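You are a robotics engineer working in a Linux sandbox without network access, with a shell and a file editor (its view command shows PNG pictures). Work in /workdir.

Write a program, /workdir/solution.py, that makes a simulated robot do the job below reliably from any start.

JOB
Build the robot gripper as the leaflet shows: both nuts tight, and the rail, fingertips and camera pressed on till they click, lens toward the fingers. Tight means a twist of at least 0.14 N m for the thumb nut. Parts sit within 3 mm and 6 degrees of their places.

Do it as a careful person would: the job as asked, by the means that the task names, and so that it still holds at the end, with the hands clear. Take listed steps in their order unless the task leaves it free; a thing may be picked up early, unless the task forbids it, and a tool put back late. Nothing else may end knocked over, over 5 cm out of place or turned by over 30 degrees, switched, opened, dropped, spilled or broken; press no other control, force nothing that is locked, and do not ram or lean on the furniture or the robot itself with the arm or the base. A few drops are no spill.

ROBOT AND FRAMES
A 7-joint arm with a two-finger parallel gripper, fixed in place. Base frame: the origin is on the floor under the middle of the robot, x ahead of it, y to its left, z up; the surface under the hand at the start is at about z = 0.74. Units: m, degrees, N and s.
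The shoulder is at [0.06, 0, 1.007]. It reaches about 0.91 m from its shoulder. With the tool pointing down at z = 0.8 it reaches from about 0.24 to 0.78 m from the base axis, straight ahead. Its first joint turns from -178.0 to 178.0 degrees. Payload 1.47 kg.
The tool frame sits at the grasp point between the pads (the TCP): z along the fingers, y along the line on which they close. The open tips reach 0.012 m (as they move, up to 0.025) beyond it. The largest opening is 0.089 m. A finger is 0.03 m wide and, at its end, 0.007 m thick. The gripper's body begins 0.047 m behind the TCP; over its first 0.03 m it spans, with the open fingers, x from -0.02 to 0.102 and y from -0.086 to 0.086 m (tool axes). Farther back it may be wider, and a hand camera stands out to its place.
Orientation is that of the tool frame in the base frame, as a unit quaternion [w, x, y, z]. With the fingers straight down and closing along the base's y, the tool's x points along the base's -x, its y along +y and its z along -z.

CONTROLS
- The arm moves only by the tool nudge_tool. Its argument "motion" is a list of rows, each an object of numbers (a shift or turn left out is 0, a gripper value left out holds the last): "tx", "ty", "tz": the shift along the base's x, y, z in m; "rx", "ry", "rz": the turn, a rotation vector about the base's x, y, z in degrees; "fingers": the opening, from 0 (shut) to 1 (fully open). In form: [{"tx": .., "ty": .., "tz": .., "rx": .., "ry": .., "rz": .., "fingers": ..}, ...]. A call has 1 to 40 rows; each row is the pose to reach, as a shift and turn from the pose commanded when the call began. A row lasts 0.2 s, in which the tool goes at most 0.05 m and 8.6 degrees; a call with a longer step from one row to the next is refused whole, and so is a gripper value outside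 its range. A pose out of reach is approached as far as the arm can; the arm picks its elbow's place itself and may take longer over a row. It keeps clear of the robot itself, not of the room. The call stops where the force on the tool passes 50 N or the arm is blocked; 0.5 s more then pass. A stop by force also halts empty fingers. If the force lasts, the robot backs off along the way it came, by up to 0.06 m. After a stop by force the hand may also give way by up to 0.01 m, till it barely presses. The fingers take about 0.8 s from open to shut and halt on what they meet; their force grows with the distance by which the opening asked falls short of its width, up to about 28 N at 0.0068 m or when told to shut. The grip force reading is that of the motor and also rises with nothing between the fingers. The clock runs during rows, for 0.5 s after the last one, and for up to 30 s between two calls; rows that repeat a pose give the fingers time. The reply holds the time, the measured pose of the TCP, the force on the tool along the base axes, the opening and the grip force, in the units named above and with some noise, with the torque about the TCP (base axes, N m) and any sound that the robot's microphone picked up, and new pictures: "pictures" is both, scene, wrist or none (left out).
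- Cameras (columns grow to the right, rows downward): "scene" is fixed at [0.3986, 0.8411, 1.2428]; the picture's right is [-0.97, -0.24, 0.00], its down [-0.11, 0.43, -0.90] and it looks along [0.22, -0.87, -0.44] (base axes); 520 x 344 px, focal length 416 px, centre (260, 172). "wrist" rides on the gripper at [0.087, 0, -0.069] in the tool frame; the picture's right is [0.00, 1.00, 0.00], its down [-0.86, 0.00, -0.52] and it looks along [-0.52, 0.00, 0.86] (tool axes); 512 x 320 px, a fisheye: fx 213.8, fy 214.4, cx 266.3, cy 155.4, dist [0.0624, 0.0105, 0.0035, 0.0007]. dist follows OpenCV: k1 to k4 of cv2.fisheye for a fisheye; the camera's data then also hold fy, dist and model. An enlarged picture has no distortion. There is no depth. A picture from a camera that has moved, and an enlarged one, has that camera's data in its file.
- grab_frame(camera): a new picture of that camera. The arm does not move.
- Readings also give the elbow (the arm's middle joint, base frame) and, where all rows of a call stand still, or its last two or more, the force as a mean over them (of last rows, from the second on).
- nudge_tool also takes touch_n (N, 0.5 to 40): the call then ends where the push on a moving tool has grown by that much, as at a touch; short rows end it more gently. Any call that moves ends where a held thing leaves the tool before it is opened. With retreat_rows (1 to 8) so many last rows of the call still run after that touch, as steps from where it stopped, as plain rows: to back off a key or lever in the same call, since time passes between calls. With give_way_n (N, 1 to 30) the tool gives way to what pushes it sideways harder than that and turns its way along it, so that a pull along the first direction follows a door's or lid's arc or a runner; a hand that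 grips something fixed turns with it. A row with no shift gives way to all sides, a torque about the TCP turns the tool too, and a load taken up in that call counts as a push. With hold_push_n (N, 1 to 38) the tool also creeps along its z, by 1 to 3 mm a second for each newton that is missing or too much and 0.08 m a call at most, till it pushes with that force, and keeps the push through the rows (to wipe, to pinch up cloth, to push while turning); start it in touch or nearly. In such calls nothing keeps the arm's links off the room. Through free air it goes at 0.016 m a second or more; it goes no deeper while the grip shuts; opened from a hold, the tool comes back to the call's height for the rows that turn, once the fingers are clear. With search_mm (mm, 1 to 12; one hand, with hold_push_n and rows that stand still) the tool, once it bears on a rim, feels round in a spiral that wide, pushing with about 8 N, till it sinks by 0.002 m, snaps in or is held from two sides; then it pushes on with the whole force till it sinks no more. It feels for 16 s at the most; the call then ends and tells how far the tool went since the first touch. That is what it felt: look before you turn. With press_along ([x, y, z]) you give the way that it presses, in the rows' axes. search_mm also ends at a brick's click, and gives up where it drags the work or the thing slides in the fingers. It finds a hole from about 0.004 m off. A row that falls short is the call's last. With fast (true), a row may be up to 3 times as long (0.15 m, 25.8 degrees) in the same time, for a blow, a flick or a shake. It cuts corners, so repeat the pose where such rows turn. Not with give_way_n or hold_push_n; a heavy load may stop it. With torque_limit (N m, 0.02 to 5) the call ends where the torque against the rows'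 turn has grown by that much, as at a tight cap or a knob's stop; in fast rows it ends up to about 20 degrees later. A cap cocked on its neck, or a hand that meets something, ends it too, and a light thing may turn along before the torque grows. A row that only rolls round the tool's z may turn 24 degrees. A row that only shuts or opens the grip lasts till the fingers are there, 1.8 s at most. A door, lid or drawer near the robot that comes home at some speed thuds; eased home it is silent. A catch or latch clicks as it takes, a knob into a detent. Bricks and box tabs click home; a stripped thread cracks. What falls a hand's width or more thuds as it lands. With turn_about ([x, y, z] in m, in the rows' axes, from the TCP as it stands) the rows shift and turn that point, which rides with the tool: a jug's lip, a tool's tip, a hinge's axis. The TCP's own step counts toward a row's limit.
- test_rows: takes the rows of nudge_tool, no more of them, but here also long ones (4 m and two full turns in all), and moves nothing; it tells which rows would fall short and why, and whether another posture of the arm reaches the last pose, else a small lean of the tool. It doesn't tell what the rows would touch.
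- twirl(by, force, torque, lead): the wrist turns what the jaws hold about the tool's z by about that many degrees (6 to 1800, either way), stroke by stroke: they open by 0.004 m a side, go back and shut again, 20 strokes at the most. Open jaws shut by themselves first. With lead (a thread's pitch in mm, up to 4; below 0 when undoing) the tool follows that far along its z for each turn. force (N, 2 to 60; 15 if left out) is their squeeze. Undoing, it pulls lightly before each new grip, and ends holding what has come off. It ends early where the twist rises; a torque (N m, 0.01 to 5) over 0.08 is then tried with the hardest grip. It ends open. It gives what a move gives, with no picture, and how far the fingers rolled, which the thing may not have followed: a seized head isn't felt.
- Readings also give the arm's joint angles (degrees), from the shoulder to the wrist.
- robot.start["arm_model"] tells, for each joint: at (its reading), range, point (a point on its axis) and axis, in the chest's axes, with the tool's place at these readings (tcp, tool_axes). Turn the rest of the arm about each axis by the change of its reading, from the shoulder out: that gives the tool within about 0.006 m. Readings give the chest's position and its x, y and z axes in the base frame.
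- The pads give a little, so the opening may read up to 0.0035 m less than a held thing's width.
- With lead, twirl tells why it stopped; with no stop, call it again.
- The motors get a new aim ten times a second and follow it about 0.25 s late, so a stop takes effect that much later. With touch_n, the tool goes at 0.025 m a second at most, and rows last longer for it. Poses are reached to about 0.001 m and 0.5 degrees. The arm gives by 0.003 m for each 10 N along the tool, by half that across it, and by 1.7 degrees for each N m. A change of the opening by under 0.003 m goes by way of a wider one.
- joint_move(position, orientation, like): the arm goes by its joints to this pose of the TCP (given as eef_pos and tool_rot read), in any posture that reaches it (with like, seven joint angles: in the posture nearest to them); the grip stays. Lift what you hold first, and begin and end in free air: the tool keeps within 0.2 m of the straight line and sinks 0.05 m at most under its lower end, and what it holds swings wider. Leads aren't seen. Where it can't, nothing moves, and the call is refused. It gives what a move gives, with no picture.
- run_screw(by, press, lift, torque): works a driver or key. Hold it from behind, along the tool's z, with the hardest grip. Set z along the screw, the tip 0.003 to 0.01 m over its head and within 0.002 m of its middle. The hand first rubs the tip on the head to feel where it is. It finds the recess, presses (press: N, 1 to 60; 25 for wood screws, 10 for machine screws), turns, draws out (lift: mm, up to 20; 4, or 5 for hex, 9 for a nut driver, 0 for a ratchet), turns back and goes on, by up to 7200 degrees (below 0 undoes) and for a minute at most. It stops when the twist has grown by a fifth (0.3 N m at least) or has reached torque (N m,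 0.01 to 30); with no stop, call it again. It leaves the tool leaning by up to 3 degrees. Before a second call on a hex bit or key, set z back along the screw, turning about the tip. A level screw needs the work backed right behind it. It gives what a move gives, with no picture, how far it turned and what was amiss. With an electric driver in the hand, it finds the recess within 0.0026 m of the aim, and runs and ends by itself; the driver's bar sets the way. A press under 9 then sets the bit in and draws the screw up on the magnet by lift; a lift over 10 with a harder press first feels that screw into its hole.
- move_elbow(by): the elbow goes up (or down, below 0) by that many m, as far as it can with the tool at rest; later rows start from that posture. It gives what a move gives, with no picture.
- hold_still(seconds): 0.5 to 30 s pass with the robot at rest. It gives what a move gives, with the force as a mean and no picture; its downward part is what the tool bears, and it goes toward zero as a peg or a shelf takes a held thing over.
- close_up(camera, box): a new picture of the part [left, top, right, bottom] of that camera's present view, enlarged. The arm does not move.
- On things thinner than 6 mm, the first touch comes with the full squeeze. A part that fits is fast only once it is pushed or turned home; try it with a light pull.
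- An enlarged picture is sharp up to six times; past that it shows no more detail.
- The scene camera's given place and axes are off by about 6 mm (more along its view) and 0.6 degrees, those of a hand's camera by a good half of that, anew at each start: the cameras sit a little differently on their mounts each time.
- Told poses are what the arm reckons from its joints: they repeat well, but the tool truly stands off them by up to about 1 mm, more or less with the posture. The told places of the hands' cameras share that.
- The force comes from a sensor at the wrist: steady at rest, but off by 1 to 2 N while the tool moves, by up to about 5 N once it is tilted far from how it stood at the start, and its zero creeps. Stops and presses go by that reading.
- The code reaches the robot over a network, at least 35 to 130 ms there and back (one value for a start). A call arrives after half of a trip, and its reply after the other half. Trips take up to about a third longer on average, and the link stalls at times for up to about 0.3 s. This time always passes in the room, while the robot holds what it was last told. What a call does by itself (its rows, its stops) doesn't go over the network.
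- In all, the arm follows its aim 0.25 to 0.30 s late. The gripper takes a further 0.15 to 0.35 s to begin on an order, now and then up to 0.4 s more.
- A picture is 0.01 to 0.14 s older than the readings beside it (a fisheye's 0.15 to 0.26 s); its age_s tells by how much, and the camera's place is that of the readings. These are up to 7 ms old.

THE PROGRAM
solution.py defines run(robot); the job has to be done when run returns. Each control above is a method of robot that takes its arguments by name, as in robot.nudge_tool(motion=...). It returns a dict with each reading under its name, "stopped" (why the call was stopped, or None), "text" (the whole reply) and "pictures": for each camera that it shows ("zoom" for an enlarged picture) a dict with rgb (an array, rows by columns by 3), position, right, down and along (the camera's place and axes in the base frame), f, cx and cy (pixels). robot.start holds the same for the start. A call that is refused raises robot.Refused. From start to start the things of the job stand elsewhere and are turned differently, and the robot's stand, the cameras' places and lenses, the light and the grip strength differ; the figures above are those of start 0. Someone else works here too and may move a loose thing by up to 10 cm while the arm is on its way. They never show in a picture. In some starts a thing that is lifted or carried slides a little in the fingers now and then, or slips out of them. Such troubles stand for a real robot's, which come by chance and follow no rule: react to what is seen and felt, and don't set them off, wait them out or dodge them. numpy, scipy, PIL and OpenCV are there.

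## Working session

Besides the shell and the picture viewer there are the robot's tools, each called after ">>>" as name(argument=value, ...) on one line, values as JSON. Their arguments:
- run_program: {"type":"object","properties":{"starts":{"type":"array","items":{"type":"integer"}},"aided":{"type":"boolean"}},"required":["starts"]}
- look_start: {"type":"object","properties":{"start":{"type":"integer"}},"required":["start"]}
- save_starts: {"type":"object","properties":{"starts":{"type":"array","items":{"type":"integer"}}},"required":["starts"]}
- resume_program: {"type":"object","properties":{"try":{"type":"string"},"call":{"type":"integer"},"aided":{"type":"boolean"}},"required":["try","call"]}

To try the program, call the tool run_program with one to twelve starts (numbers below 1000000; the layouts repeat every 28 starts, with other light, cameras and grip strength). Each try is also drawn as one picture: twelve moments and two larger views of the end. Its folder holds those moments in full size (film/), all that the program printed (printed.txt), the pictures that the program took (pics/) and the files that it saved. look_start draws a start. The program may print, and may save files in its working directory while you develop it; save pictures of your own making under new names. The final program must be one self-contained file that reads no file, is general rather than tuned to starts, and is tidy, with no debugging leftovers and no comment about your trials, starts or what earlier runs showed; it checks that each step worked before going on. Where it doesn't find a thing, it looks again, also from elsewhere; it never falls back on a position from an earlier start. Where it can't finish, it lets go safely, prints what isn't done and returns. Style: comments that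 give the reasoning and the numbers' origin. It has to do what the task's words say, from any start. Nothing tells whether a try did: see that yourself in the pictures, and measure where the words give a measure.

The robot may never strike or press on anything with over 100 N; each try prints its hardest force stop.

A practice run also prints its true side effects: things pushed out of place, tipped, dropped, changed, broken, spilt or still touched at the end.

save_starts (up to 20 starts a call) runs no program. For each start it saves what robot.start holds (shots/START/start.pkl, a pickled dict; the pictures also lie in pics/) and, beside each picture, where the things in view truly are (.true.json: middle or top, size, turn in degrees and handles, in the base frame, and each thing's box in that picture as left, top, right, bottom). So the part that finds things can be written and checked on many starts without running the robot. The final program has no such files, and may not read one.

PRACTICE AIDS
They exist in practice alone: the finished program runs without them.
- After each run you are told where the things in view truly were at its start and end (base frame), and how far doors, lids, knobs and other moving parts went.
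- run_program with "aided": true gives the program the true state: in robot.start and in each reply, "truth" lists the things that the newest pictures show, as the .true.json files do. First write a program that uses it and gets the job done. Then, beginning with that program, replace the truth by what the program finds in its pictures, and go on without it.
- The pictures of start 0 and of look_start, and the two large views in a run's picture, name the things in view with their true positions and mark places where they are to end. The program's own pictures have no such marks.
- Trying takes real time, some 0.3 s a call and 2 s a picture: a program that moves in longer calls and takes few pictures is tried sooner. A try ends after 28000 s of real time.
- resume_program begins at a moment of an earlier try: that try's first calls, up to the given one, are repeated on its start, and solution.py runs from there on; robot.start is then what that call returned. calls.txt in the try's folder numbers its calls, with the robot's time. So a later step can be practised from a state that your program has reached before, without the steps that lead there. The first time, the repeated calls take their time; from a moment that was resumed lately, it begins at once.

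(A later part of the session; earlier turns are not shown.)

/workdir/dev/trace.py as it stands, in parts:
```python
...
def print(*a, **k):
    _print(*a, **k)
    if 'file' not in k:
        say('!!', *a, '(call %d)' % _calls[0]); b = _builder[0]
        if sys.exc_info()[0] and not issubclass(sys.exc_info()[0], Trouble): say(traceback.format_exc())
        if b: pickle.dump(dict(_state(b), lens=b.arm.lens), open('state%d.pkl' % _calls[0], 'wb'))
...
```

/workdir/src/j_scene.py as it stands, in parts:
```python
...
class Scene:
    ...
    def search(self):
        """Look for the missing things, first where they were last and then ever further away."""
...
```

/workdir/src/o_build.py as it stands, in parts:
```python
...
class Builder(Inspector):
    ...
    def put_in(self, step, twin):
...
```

View /tmp/a.png

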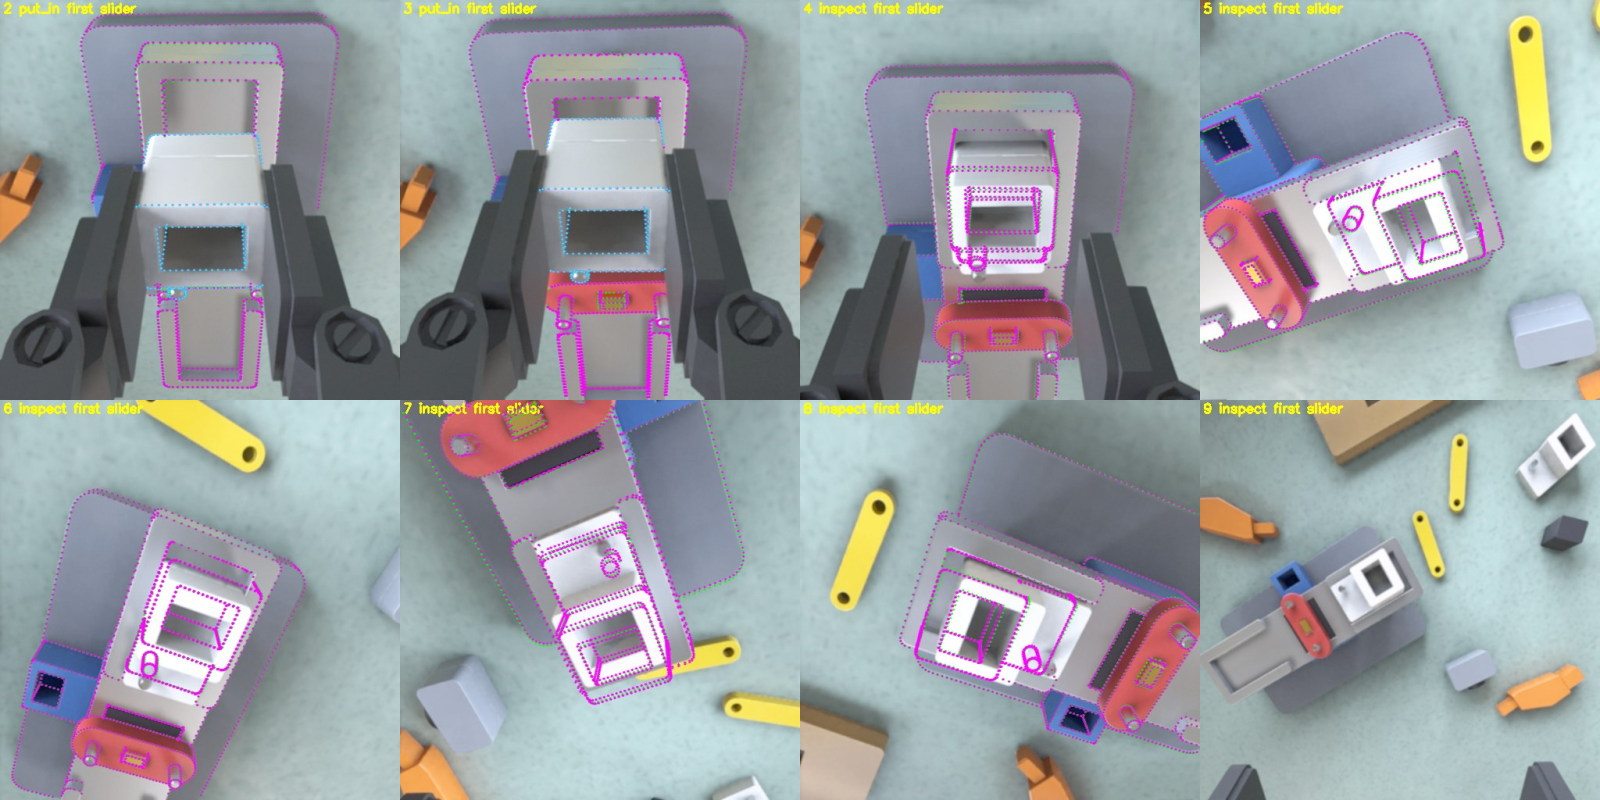

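```bash
cd /workdir && cat > /tmp/t8.py <<'E'
import glob,re,pickle,math,numpy as np,sys
for f in sorted(glob.glob('/workdir/runs/02[2345]_start*/trace.txt')):
    L=open(f).read().split('\n'); on=False; out=[]
    for l in L:
        if 'put_in' in l and 'slider' in l: on=True; out=[]; continue
        if on and (l.strip().startswith('inspect') or l.startswith('!!')):
            on=False
            if len(out)>1: print(f[14:-10],' | '.join(out))
        if on and re.search(r'touch_n=[34]|search_mm',l):
            m=re.search(r'd(\[.*?\]) (\S+).*went(\[.*?\]) z(\S+) F(\[.*?\]).*?gap\S+(.*)',l)
            sq=lambda s:re.sub(r'\s+',' ',s).replace('[ ','[').replace(' ]',']')
            k=m.group(2)
            out.append(('dn%s'%sq(m.group(3)).split()[-1][:-1] if k=='touch_n=4' else 'spiral'+sq(m.group(3))+('S' if 'SANK' in l else '-') if 'push' in k else 'slide'+sq(m.group(1))+'->'+sq(m.group(3))+('STOP' if 'touch' in m.group(6) else '')))
E
python /tmp/t8.py; grep -c "put_in.*slider" runs/02[234]_start*/trace.txt | awk -F: '{s+=$2} END{print s}'
```

```text
022_start66 dn-4.7 | spiral[-0.9 -0.4 -5.6]-
022_start71 dn-10.9 | slide[-0.7 0. 0.3]->[-1.5 0.4 -0.2]
022_start71 dn-4.4 | spiral[-2.3 1.2 -6.]- | slide[2.3 -0.1 0.3]->[2.4 0.1 -0.2]
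022_start73 dn-11.1 | slide[0.1 0.8 0.3]->[-0.1 1.7 0.3]
022_start73 dn-10.3 | slide[0. 0.7 0.3]->[-0.2 0.2 0.]
022_start75 dn-10.5 | slide[-0.6 -0.1 0.3]->[-1.3 -0.3 0.1]
022_start78 dn-5.8 | spiral[-3.2 -0.7 -9.7]- | dn-11.
023_start84 dn-4.4 | spiral[-0.7 0.1 -6.1]-
023_start88 dn-11.5 | slide[0. 0.7 0.3]->[-0.2 0.5 0.1]
023_start95 dn-3.9 | spiral[-2.3 -1. -6.]- | slide[1.9 -0.7 0.3]->[2.7 -1. -0.1]
024_start107 dn-4.5 | spiral[0.9 0.1 -5.8]-
024_start110 dn-5.3 | spiral[-3.4 -0.2 -5.8]- | slide[0. 0.6 0.3]->[0. 0. 0.]
024_start115 dn-10.5 | slide[-0.8 0.1 0.3]->[-1.6 0.6 0.1]
024_start120 dn-5.4 | spiral[-1.2 -0.5 -5.5]-
024_start129 dn-4.8 | spiral[-1.5 -1. -6.6]- | slide[0.1 0.9 0.3]->[0.6 0.4 -0.1]
024_start129 dn-4.7 | spiral[-1.6 -2.3 -6.2]- | slide[0.2 2.2 0.3]->[0.7 3. 0.1]
024_start139 dn-5. | spiral[3.9 -6. -6.1]- | slide[-5.3 3.7 0.3]->[-4.7 4.2 0.]
025_start110 dn-5.9 | spiral[0.9 5.6 -5.3]- | slide[-0.1 -5.6 0.3]->[-0.2 0.3 0.]STOP
025_start110 dn-5. | spiral[-0.3 6. -6.3]- | slide[2.1 -5.9 0.3]->[1. -2.3 0.]STOP
025_start110 dn-5.3 | spiral[-0.3 6.4 -6.1]- | slide[1.4 -6.3 0.3]->[0.1 -0.5 0.1]STOP
025_start110 dn-11.4 | slide[1.8 -0.2 0.3]->[0.6 -0.1 -0.1]STOP
025_start110 dn-10.6 | slide[-1.8 0.2 0.3]->[-1.2 0.1 0.3]STOP
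78
```

```bash
cd /workdir && ls && wc -l src/*.py
```

```text
dev
mk.sh
pics
runs
shots
solution.py
src
start0
   203 src/a_geom.py
   172 src/b_parts.py
   185 src/c_view.py
    78 src/d_hand.py
   198 src/e_arm.py
    67 src/f_table.py
   201 src/g_find.py
   142 src/g_tumbled.py
   132 src/h_room.py
   185 src/i_grasp.py
   318 src/j_scene.py
   318 src/k_plan.py
    63 src/l_steps.py
   146 src/m_work.py
   155 src/n_work.py
   298 src/o_build.py
  2861 total
```

```bash
cd /workdir && cat src/o_build.py
```

```text
# ---------------------------------------------------------------------------
# Building
# ---------------------------------------------------------------------------

# The nuts must take 0.14 N m; the rest is for what the wrist's sensor and side loads add.
TWIST = 0.2
# A nut sinks 8 mm in 6.5 turns.
PITCH = 1.25
# Places to try round the one that a picture gives: in mm along the line of sight, where it errs most, and across it.
PECKS = [(0, 0), (0, 0), (0.7, 0), (-0.7, 0), (0, 0.5), (0, -0.5), (1.4, 0), (-1.4, 0), (0, 0)]
# The moves, regrasps included, after which a step is given up.
PATIENCE = 16


class Builder(Inspector):
    """Puts the parts in, step by step."""

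    def line_up(self, step, twin):
        """Bring the held part just over its seat. Returns the tool's pose that has it seated."""
        scene, arm, thing = self.scene, self.arm, self.scene.held
        for _ in range(4):
            middle = apply(thing.hold, thing.kind.centre)
            self.view_seat(step)
            if math.dist(middle, apply(thing.hold, thing.kind.centre)) > 0.01:
                raise Surprise(f'the {thing.kind.name} slid too far in the fingers to be pressed home')
            tool = self.seat(step) @ twin @ inverse(thing.hold)
            # The plan kept a millimetre in hand on all sides, which may now be used up.
            near = np.array([shifted(tool, np.array([x, y, 0.3]) * MM) for x in SIDES for y in SIDES])
            width = round(thing.width, 3)
            if strain(tool[None])[0] == np.inf or scene.relief().spare(near, width, width + PLAY).max() < 0:
                raise Trouble(f'as the {thing.kind.name} is held, the hand has no room at its seat')
            if step.kind is NUT and (lean_of(tool) > 2 or np.linalg.norm(thing.hold[:2, 3]) > 0.0015):
                raise Trouble('the nut is held off the axis that it is to turn about')
            off = arm.tool[:3, 3] - raised(tool, step.depth + 9)[:3, 3]
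            far = math.hypot(*off[:2]) > 0.003 or off[2] > 0.008 or angle_between(arm.tool, tool) > 3
            arm.follow([raised(tool, step.depth + 9)] + [raised(tool, step.depth + 5)] * (not far), pace=0.3)
            scene.check_hold()
            if not far:
                return tool
        raise Trouble(f'the {thing.kind.name} will not line up with its seat')

    def lower(self, tool, touch, pace):
        """Go down to the pose that has the held part seated, or to a touch. Returns the height that is left."""
        self.arm.creep([raised(tool, -4)], touch, pace)
        self.scene.check_hold()
        return self.arm.tool[2, 3] - tool[2, 3]

    def peck(self, step, tool):
        """Find a finger's way into its socket by light touches; a spiral's push would lever the rail off its catch.

        A leaning hand knows the peg's distance to a few millimetres only. But once the peg stands on the rim
        its height is known, and a picture then shows just where it is.
        """
        scene, arm, thing = self.scene, self.arm, self.scene.held
        for along, across in PECKS:
            height = self.lower(tool, 3, 0.9)
            if height < 0.55 * step.depth * MM:
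                if height > 0.003:
                    self.lower(tool, 5, 0.6)
                return True
            view, seat = self.view_seat(step), self.seat(step)
            others, held = scene.around(), thing.pose
            result = fit([view], [(FINGER_PEG, held)], held, (1.5, 1.5, 1.5, 0.01, 0.01, 0.01), FINE, others)
            held = result.motion @ held
            end = view.onto(view.project(held[:3, 3]), seat[2, 3] + step.depth * MM)
            aside = turn('z', heading(end - view.eye)) @ (along, across, 0) * MM
            tool = shifted(seat @ inverse(pose(held[:3, :3], end)) @ arm.tool, aside)
            arm.follow([raised(arm.tool, 3), raised(tool, step.depth + 3)], pace=0.1)
        return False

    def insert(self, step, twin, reach):
        """Lower the held part into its seat, feeling for it up to reach (mm) aside. True if it is home."""
        scene, arm = self.scene, self.arm
        tool, heard = self.line_up(step, twin), len(arm.sounds)
        if step.kind is FINGER:
            return self.peck(step, tool)
        # A nut goes 2 mm over the stud's end and meets the thread 5.7 mm above its seat.
        tool, depth = (raised(tool, 5.7), 3.5) if step.kind is NUT else (tool, step.depth)
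        # With the hand upright, the arm finds a seat's height to about 1 mm.
        if self.lower(tool, 4, 1.25) > min(2.5, 0.4 * depth) * MM and 'snap' not in arm.sounds[heard:]:
            arm.feel(12 if step.kind in CLICKING else 9, reach)
            scene.check_hold()
        if step.kind in CLICKING:
            # A press far out on the rail levers it off its catch from about 20 N on, so it grows by steps.
            for push in (8, 12, 16, 20):
                if 'snap' not in arm.sounds[heard:] and arm.tool[2, 3] - tool[2, 3] < 0.006:
                    arm.creep([raised(arm.tool, -12)], push, 0.6)
            return 'snap' in arm.sounds[heard:]
        if abs(arm.tool[2, 3] - tool[2, 3]) > min(4.5, 0.4 * depth) * MM:
            return False
        if step.kind is SLIDER:
            self.square_up(step, twin)
        return True

    def square_up(self, step, twin):
        """Bring the held slider, which is in the channel, to its true place over the foot.

        It drops in anywhere along the rail, but its link needs it within 1 mm. And feeling for the channel may
        have turned the rail, whose play and the servo's add up to 3 degrees. The slider takes it back.
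        """
        arm, poses = self.arm, self.poses(square=True)
        tool = poses[step.name] @ twin @ inverse(self.scene.held.hold)
        tool[2, 3] = arm.tool[2, 3] + 0.3 * MM
        if math.dist(tool[:2, 3], arm.tool[:2, 3]) > 0.8 * MM and not arm.creep([tool], 3, 0.6):
            for name, thing in self.built.items():
                thing.pose = poses[name]

    def withdraw(self, step):
        """Lift the held part till it is clear of its seat. After a press the arm first has to give up its lead."""
        arm = self.arm
        for _ in range(4):
            lift = self.seat(step)[2, 3] + (step.depth + 9) * MM - self.held_corners()[:, 2].min()
            if lift > 0.002:
                arm.creep([shifted(arm.tool, lift * UP)], 20)
                self.scene.check_hold()

    def put_in(self, step, twin):
        thing = self.scene.held
        self.scene.travel(raised(self.seat(step) @ twin @ inverse(thing.hold), step.depth + 15 + SLIDE))
        for reach in (3, 4, 5):
            if self.insert(step, twin, reach):
                return
            self.withdraw(step)
        raise Trouble(f'the {thing.kind.name} does not go in')

    def screw(self, step):
        """Run the nut that stands on its stud down and tighten it."""
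        scene, arm, nut = self.scene, self.arm, self.scene.held
        nut.pose, scene.held = arm.tool @ nut.hold, None
        for _ in range(7):
            bound = 'twist' in str(arm.call('twirl', by=1800, force=20, torque=TWIST, lead=PITCH)['stopped'])
            view, seat = self.view_seat(step), self.seat(step)
            start = shifted(seat, max(0, (arm.tool @ nut.hold)[2, 3] - seat[2, 3]) * UP)
            result = wide_fit([view], [(NUT, start)], start, (0.2, 0.2, 3, 0.1, 0.1, 0.01), scene.around(nut))
            if result.share < SEEN or arm.gap < nut.width:
                scene.lose(nut)
                break
            nut.pose = result.motion @ start
            height = nut.pose[2, 3] - seat[2, 3]
            if bound and height < 0.0015:
                return self.back_out(nut.width + PLAY)
            if bound:
                # A nut that binds before it is down sits cocked on the thread, and rights itself when turned back.
                arm.call('twirl', by=-360, force=20, lead=-PITCH)
            # The fingers follow the thread blindly, so they are put back in their place on the nut.
            arm.creep([pose(arm.tool[:3, :3], seat[:3, 3] + (height + abs(nut.hold[2, 3])) * UP)], 3, 1)
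        self.back_out(nut.width + PLAY)
        raise Trouble('the nut does not come tight')

    def carry_out(self, step, move):
        """Make a planned move. After trouble that the grasp may be to blame for, the next grasp is another one."""
        thing = move.thing
        on_stud = step.kind is NUT and self.sits(thing, step)
        try:
            self.take(move)
            if move.stop is not None:
                return self.set_down(move.stop, move.brace, look=not move.aslant)
            if not on_stud:
                self.put_in(step, move.twin)
        except Surprise:
            raise
        except Trouble:
            self.scene.failed[thing.kind].append(inverse(move.hold))
            raise
        if step.kind is NUT:
            self.screw(step)
        else:
            self.let_go()
        self.add(thing, step)
        if step.kind is not NUT:
            self.inspect([step.name], from_here=True)

    def early_move(self, thing):
        """A move to a stop for a part whose turn has not come, or None."""
        step = [step for step in STEPS if step.kind is thing.kind][-1]
        return plan_move(self.scene, thing, self.seat(step), step.lean, ahead=self.ahead(step))

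    def ahead(self, step):
        """The shapes still to be built before this step."""
        poses = self.poses()
        earlier = itertools.takewhile(lambda other: other is not step, STEPS)
        return [(other.kind, poses[other.name]) for other in earlier if other.name not in self.built]

    def make_way(self, step, thing):
        """For a part that has no way to its seat: tip it over, move what is in the way, push it, or clear a lane."""
        scene = self.scene
        lane = thing.middle + 0.06 * unit((SHOULDER - thing.middle) * (1, 1, 0))
        near = sorted((other for other in scene.loose() if other is not thing and math.dist(other.middle, lane) < 0.22),
                      key=lambda other: np.linalg.norm(other.corners - lane, axis=1).min())[:5]
        barred = not can_take(thing, scene.relief(thing))

        def plans():
            yield plan_tip(scene, thing, self.seat(step), step.lean)
            if barred:
                yield from (self.early_move(other) for other in near if can_take(thing, scene.relief(thing, other)))
            yield plan_push(scene, thing)
            yield from (self.early_move(other) for other in near if not other.staged)

        plan = next(filter(None, plans()), None)
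        if plan is None:
            raise Trouble(f'there is no way to take the {thing.kind.name}')
        return self.push(plan) if isinstance(plan, Push) else self.carry_out(step, plan)

    def fetch_early(self):
        """Move a part that the growing work would put out of reach. True if there was one."""
        scene = self.scene
        for step in STEPS[5:]:
            for thing in scene.loose(step.kind):
                fixed = [shape for shape in scene.shapes(thing) if not shape[0].grips]
                if not can_take(thing, Relief(fixed + self.ahead(step), scene.table)):
                    move = self.early_move(thing)
                    if move:
                        self.carry_out(step, move)
                    else:
                        self.make_way(step, thing)
                    return True
        return False

    def advance(self, step, tries):
        """One move toward a step. Each earlier try makes one more regrasp less welcome."""
        scene, parts = self.scene, self.scene.loose(step.kind)
        if not parts:
            raise Trouble(f'no {step.kind.name} is to be found')
        seated = [thing for thing in parts if self.sits(thing, step)]
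        if seated and step.kind is not NUT:
            return self.add(seated[0], step)
        if step.kind is LINK and tries and not self.sits(self.built[step.host], STEP_NAMED[step.host]):
            self.remove(step.host)
            raise Trouble('the slider is out of its place')
        if step is STEPS[0] and tries < 6 and self.fetch_early():
            return
        moves = [plan_move(scene, thing, self.seat(step), step.lean, min(tries, 2)) for thing in seated or parts]
        if not any(moves):
            return self.make_way(step, parts[tries % len(parts)])
        self.carry_out(step, min(filter(None, moves), key=lambda move: move.cost))

    def find_missing(self, step):
        """Look for whatever was lost, and for the step's part if none is at hand."""
        scene = self.scene
        if scene.lost or not scene.of(FOOT) or (step and not scene.loose(step.kind) and not scene.held):
            scene.search()
        if not scene.of(FOOT):
            raise Trouble('the foot is not to be found')
        if 'foot' not in self.built:
            foot = self.built['foot'] = scene.of(FOOT)[0]
            # The foot is the same both ways round. With the post on the far side, the arm needn't reach over it.
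            foot.pose = foot.pose @ at(yaw=180 * (foot.pose[:3, 1] @ (foot.middle - SHOULDER) < 0))
            foot.built = True

    def steps_left(self):
        return [step for step in STEPS if step.name not in self.built]

    def build(self):
        """Work on the first step that isn't done. After any trouble, and at the end, the whole work is looked over."""
        tries, troubled = collections.Counter(), False
        while True:
            step = next(iter(self.steps_left()), None)
            name = step.name if step else 'last look'
            if tries[name] == PATIENCE:
                return False
            try:
                self.find_missing(step)
                if self.scene.held:
                    self.put_aside()
                    self.find_missing(step)
                if troubled or not step:
                    # The nuts were felt to be tight, and the rail hides them.
                    self.inspect([name for name, thing in self.built.items() if thing.kind is not NUT])
                    troubled = False
                if not step:
                    return True
                self.advance(step, tries[name])
            except (Trouble, ValueError) as trouble:
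                print(f'At the {name}: {trouble}.')
                troubled = True
            tries[name] += 1

    def finish(self):
        """Free the hand and take it well clear of the work."""
        if self.scene.held:
            self.put_aside()
        bearing = np.clip(self.arm.numbers()[0], -45, 45)
        self.scene.travel(from_polar((bearing, 0.3, 1.05, 0, 0, 0)), FULL_GAP)


def run(robot):
    builder, checked = Builder(robot), False
    try:
        builder.scene.survey()
        checked = builder.build()
        builder.finish()
    except (Trouble, ValueError) as trouble:
        print(f'Stopped: {trouble}.')
    left = [step.name for step in builder.steps_left()]
    left += ['pressing home a catch that let go'] * (builder.open_catches() > 0) + ['the last look'] * (not checked)
    print('Not done: ' + ', '.join(left) + '.' if left else 'The gripper is built.')
```

```bash
cd /workdir && cat src/n_work.py src/l_steps.py
```

```text
# ---------------------------------------------------------------------------
# The work: where its parts are, and whether they are all still home
# ---------------------------------------------------------------------------

# The stacks that bear on a catch, from the top down: one at each end of the rail, and the camera.
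STACKS = [['first fingertip', 'first finger', 'first slider'], ['second fingertip', 'second finger', 'second slider'],
          ['camera']]


class Inspector(Handler):
    """Keeps track of what is built."""

    def __init__(self, robot):
        super().__init__(robot)
        # The parts in their seats by their steps' names, and the catches that would not be heard to take again.
        self.built, self.given_up = {}, 0

    def poses(self, square=False):
        """Where each step's part is or will be; or where it would be, were each in the very middle of its seat."""
        poses = {name: thing.pose for name, thing in self.built.items() if name == 'foot' or not square}
        for step in STEPS:
            poses.setdefault(step.name, seat_of(step, poses))
        return poses

    def seat(self, step):
        return seat_of(step, self.poses())

    def sits(self, thing, step):
        """Whether a part is in a step's seat, or a nut on its stud.

        A link needs its slider within 1.2 mm. Most parts can't be at their seat's height and within 5 mm of it
        unless they are in it, and the top ones rock by nearly as much with what they sit on.
        """
        seat = self.seat(step)
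        off = thing.middle - apply(seat, thing.kind.centre)
        return (math.hypot(*off[:2]) < {SLIDER: 1.2, LINK: 2, NUT: 2}.get(thing.kind, 5) * MM
                and abs(off[2]) < (0.011 if thing.kind is NUT else 0.002)
                and min(angle_between(thing.pose @ twin, seat) for twin in thing.kind.twins) < 9)

    def add(self, thing, step):
        if step.kind is CAMERA:
            self.built['post'].pose = self.seat(STEP_NAMED['post']) @ POST_SAG
        thing.pose, thing.built = self.seat(step), True
        self.built[step.name] = thing

    def remove(self, name):
        thing = self.built.pop(name)
        thing.built, thing.doubt = False, TILTED
        return thing

    def measure_part(self, view, name):
        """Find a seated part within its slack, from where it was last seen or else from the middle of its seat."""
        thing = self.built[name]
        x, y, tilt, spin = SLACK[thing.kind]
        best = None
        for start in [thing.pose] + [self.seat(step) for step in STEPS if step.name == name]:
            if best is None or best.share < 0.8:
                result = fit([view], [(thing.kind, start)], start, (x, y, 0.02, tilt, tilt, spin), (2.5, *FINE),
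                             self.scene.around(thing))
                if best is None or result.evidence > best.evidence + 2:
                    best, found = result, result.motion @ start
        if best.share > SEEN and best.borne > 15:
            thing.pose = found
        return best

    def measure_work(self, view, about, doubt=2):
        """Find the work as a whole, within doubt (mm), flat on the table. True if the picture bears it out."""
        built = list(self.built.values())
        before = [(thing.kind, thing.pose) for thing in built]
        frame = pose(self.built['foot'].pose[:3, :3], about)
        doubts = (doubt, doubt, 0.5, 0.01, 0.01, 0.35 * doubt)
        result = wide_fit([view], before, frame, doubts, self.scene.around(*built))
        # The work's height is known better than the camera's, which may be off by 1.5 mm.
        motion = shifted(result.motion, view.level(apply(result.motion, about), about[2]))
        for thing in built:
            thing.pose = motion @ thing.pose
        # Parts that sit loosely may each have shifted by a millimetre, which spoils the fit of the whole.
        fits = [result] if result.share > 0.75 else [self.measure_part(view, name) for name in self.built]
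        if sum(result.borne for result in fits) > SEEN * sum(result.expected for result in fits):
            return True
        for thing, (_, T) in zip(built, before):
            thing.pose = T
        return False

    def miss_work(self):
        """The work does not show where it should. A bare foot may have been moved by someone, and is sought anew."""
        if len(self.built) == 1:
            self.scene.lose(self.remove('foot'))
        raise Trouble('the work is not where it was')

    def view_seat(self, step):
        """Take a picture of a seat and of what the hand holds, and measure the work and the seat's hosts in it."""
        seat = self.seat(step)
        corners = [apply(seat, step.kind.corners), *([self.held_corners()] if self.scene.held else [])]
        if step.kind is HOUSING:
            # The housing may hide the studs, and then only the foot's ends tell where it lies lengthwise.
            corners.append(apply(seat, [(side * 0.092, 0, 0) for side in SIDES]))
        view = self.arm.look(np.vstack(corners), 160)
        found = self.measure_work(view, seat[:3, 3])
        if self.scene.held:
            self.measure_hold(view)
        if not found:
            self.miss_work()
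        for name in hosts_of(step.name):
            self.measure_part(view, name)
        return view

    def inspect(self, names, from_here=False):
        """Look at built parts till each has been seen in its seat, or bearing one that is. The others count as lost."""
        from_here = not self.mend() and from_here
        unseen, found = set(names), False
        corners = np.vstack([self.built[name].corners for name in names])
        here = [self.arm.look(corners, 160)] if from_here else []
        # The camera stands out along the tool's x, so the fingers keep 30 mm to the other side.
        for view in itertools.chain(here, self.scene.go_round(corners, corners[:, 2].max(), -30, (60, 100, 140))):
            if self.measure_work(view, corners.mean(0), 2 if from_here else 5):
                found = True
                for name in [name for name in self.built if name in unseen]:
                    result = self.measure_part(view, name)
                    if result.share > SEEN and result.borne > 15:
                        unseen -= bearers_of(name)
                if not unseen:
                    return
        if not found:
            self.miss_work()
        for name in unseen - {'foot'}:
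            self.scene.lose(self.remove(name))
        raise Trouble('not to be seen in place: ' + ', '.join(sorted(unseen)))

    def open_catches(self):
        sounds = self.arm.sounds
        return sum(thing.kind in CLICKING for thing in self.built.values()) - sounds.count('snap') + sounds.count('pop')

    def mend(self):
        """Press home whatever has come off its catch. True if there was any.

        A rail that was levered off takes again as soon as it lies level, so light presses come first.
        """
        if self.open_catches() <= self.given_up:
            return False
        scene, arm, poses = self.scene, self.arm, self.poses()
        yaws = heading(poses['foot'][:3, 0]) + np.array([0, 180])
        for push, stack in itertools.product((5, 8, 12), STACKS[:2 + ('camera' in self.built)]):
            name = next((name for name in stack if name in self.built), stack[-1])
            corners = apply(poses[name], STEP_NAMED[name].kind.corners)
            top = corners[corners[:, 2] > corners[:, 2].max() - 0.003].mean(0)
            tool = scene.poised(top + 0.015 * UP, 0, yaws)
            if tool is not None and self.open_catches() > self.given_up:
                scene.travel(tool, 0)
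                arm.creep([raised(tool, -45)], push, 0.7)
                arm.follow([raised(tool, 10)], pace=0.3)
        self.given_up = max(0, self.open_catches())
        return True


# ---------------------------------------------------------------------------
# The leaflet's steps
# ---------------------------------------------------------------------------

# Each part has its seat on a host (mm) and goes in by depth (mm); the hand may lean so far (degrees) there.
Step = collections.namedtuple('Step', 'name kind host seat depth lean')
# A link joins one of the crank's pins to a slider's. With the slider at x = 61 mm they are 46 mm apart, like its holes.
CRANK_PIN, SLIDER_PIN = np.array([0, 18, 10]) * MM, np.array([-16, 8, 10]) * MM
STEPS = [
    Step('housing', HOUSING, 'foot', at(z=16), 16, 10),
    Step('first nut', NUT, 'foot', at(62, 0, 22), 10, 0),
    Step('second nut', NUT, 'foot', at(-62, 0, 22), 10, 0),
    Step('servo', SERVO, 'housing', at(z=6), 30, 10),
    Step('rail', RAIL, 'servo', at(z=30), 10, 10),
    Step('crank', CRANK, 'servo', at(z=40), 14, 10),
    Step('first slider', SLIDER, 'rail', at(60.7, 0, 10), 6, 10),
    Step('second slider', SLIDER, 'rail', at(-60.7, 0, 10, 180), 6, 10),
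    Step('first link', LINK, 'first slider', None, 11, 10),
    Step('second link', LINK, 'second slider', None, 11, 10),
    Step('first finger', FINGER, 'first slider', at(10, 0, 10), 18, 50),
    Step('second finger', FINGER, 'second slider', at(10, 0, 10), 18, 50),
    Step('first fingertip', FINGERTIP, 'first finger', at(-13, 0, 66), 18, 10),
    Step('second fingertip', FINGERTIP, 'second finger', at(-13, 0, 66), 18, 10),
    Step('post', POST, 'housing', at(0, 44, 6), 18, 50),
    Step('camera', CAMERA, 'post', at(0, 14, 82), 12, 10)]
STEP_NAMED = {step.name: step for step in STEPS}
CLICKING = (RAIL, FINGERTIP, CAMERA)
# Under the camera's weight the post leans outward till its socket holds it: by 0.65 mm of play in 18 mm of depth.
POST_SAG = at(z=9) @ pose(turn('x', -2.1)) @ at(z=-9)

# How a seated part can be off its seat, with 0.3 to 0.6 mm of clearance: along x and y (mm), tilted, turned (degrees).
SLACK = {FOOT: (0.3, 0.3, 0.01, 0.15), HOUSING: (0.3, 0.3, 0.01, 0.2), NUT: (0.3, 0.3, 0.1, 0.01),
         SERVO: (0.3, 0.3, 0.2, 0.7), RAIL: (0.4, 0.4, 0.02, 0.7), CRANK: (0.3, 0.3, 0.05, 2),
         SLIDER: (1.5, 0.4, 0.05, 0.7), LINK: (0.7, 0.5, 0.1, 1), FINGER: (0.5, 0.3, 0.8, 1),
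         FINGERTIP: (0.5, 0.5, 0.7, 1.5), POST: (0.2, 0.2, 1, 1), CAMERA: (0.7, 0.7, 1, 1.5)}


def link_pins(step, poses):
    """The two pins for a link: of the crank's two, the one on the same side as the slider's."""
    slider = apply(poses[step.host], SLIDER_PIN)
    crank = apply(poses['crank'], [CRANK_PIN * (1, s, 1) for s in SIDES])
    return min(crank, key=lambda pin: math.dist(pin, slider)), slider


def hosts_of(name):
    """The names of the parts that a step's part sits on."""
    step = STEP_NAMED.get(name)
    return [step.host, *['crank'] * (step.kind is LINK)] if step else []


def bearers_of(name):
    """The name itself and those of all the parts beneath it."""
    return {name}.union(*map(bearers_of, hosts_of(name)))


def seat_of(step, poses):
    """Where a step's part belongs, given the poses of the parts before it by their steps' names."""
    if step.kind is LINK:
        a, b = link_pins(step, poses)
        return pose(turn('z', heading(b - a)), (a + b) / 2)
    return poses[step.host] @ step.seat
```

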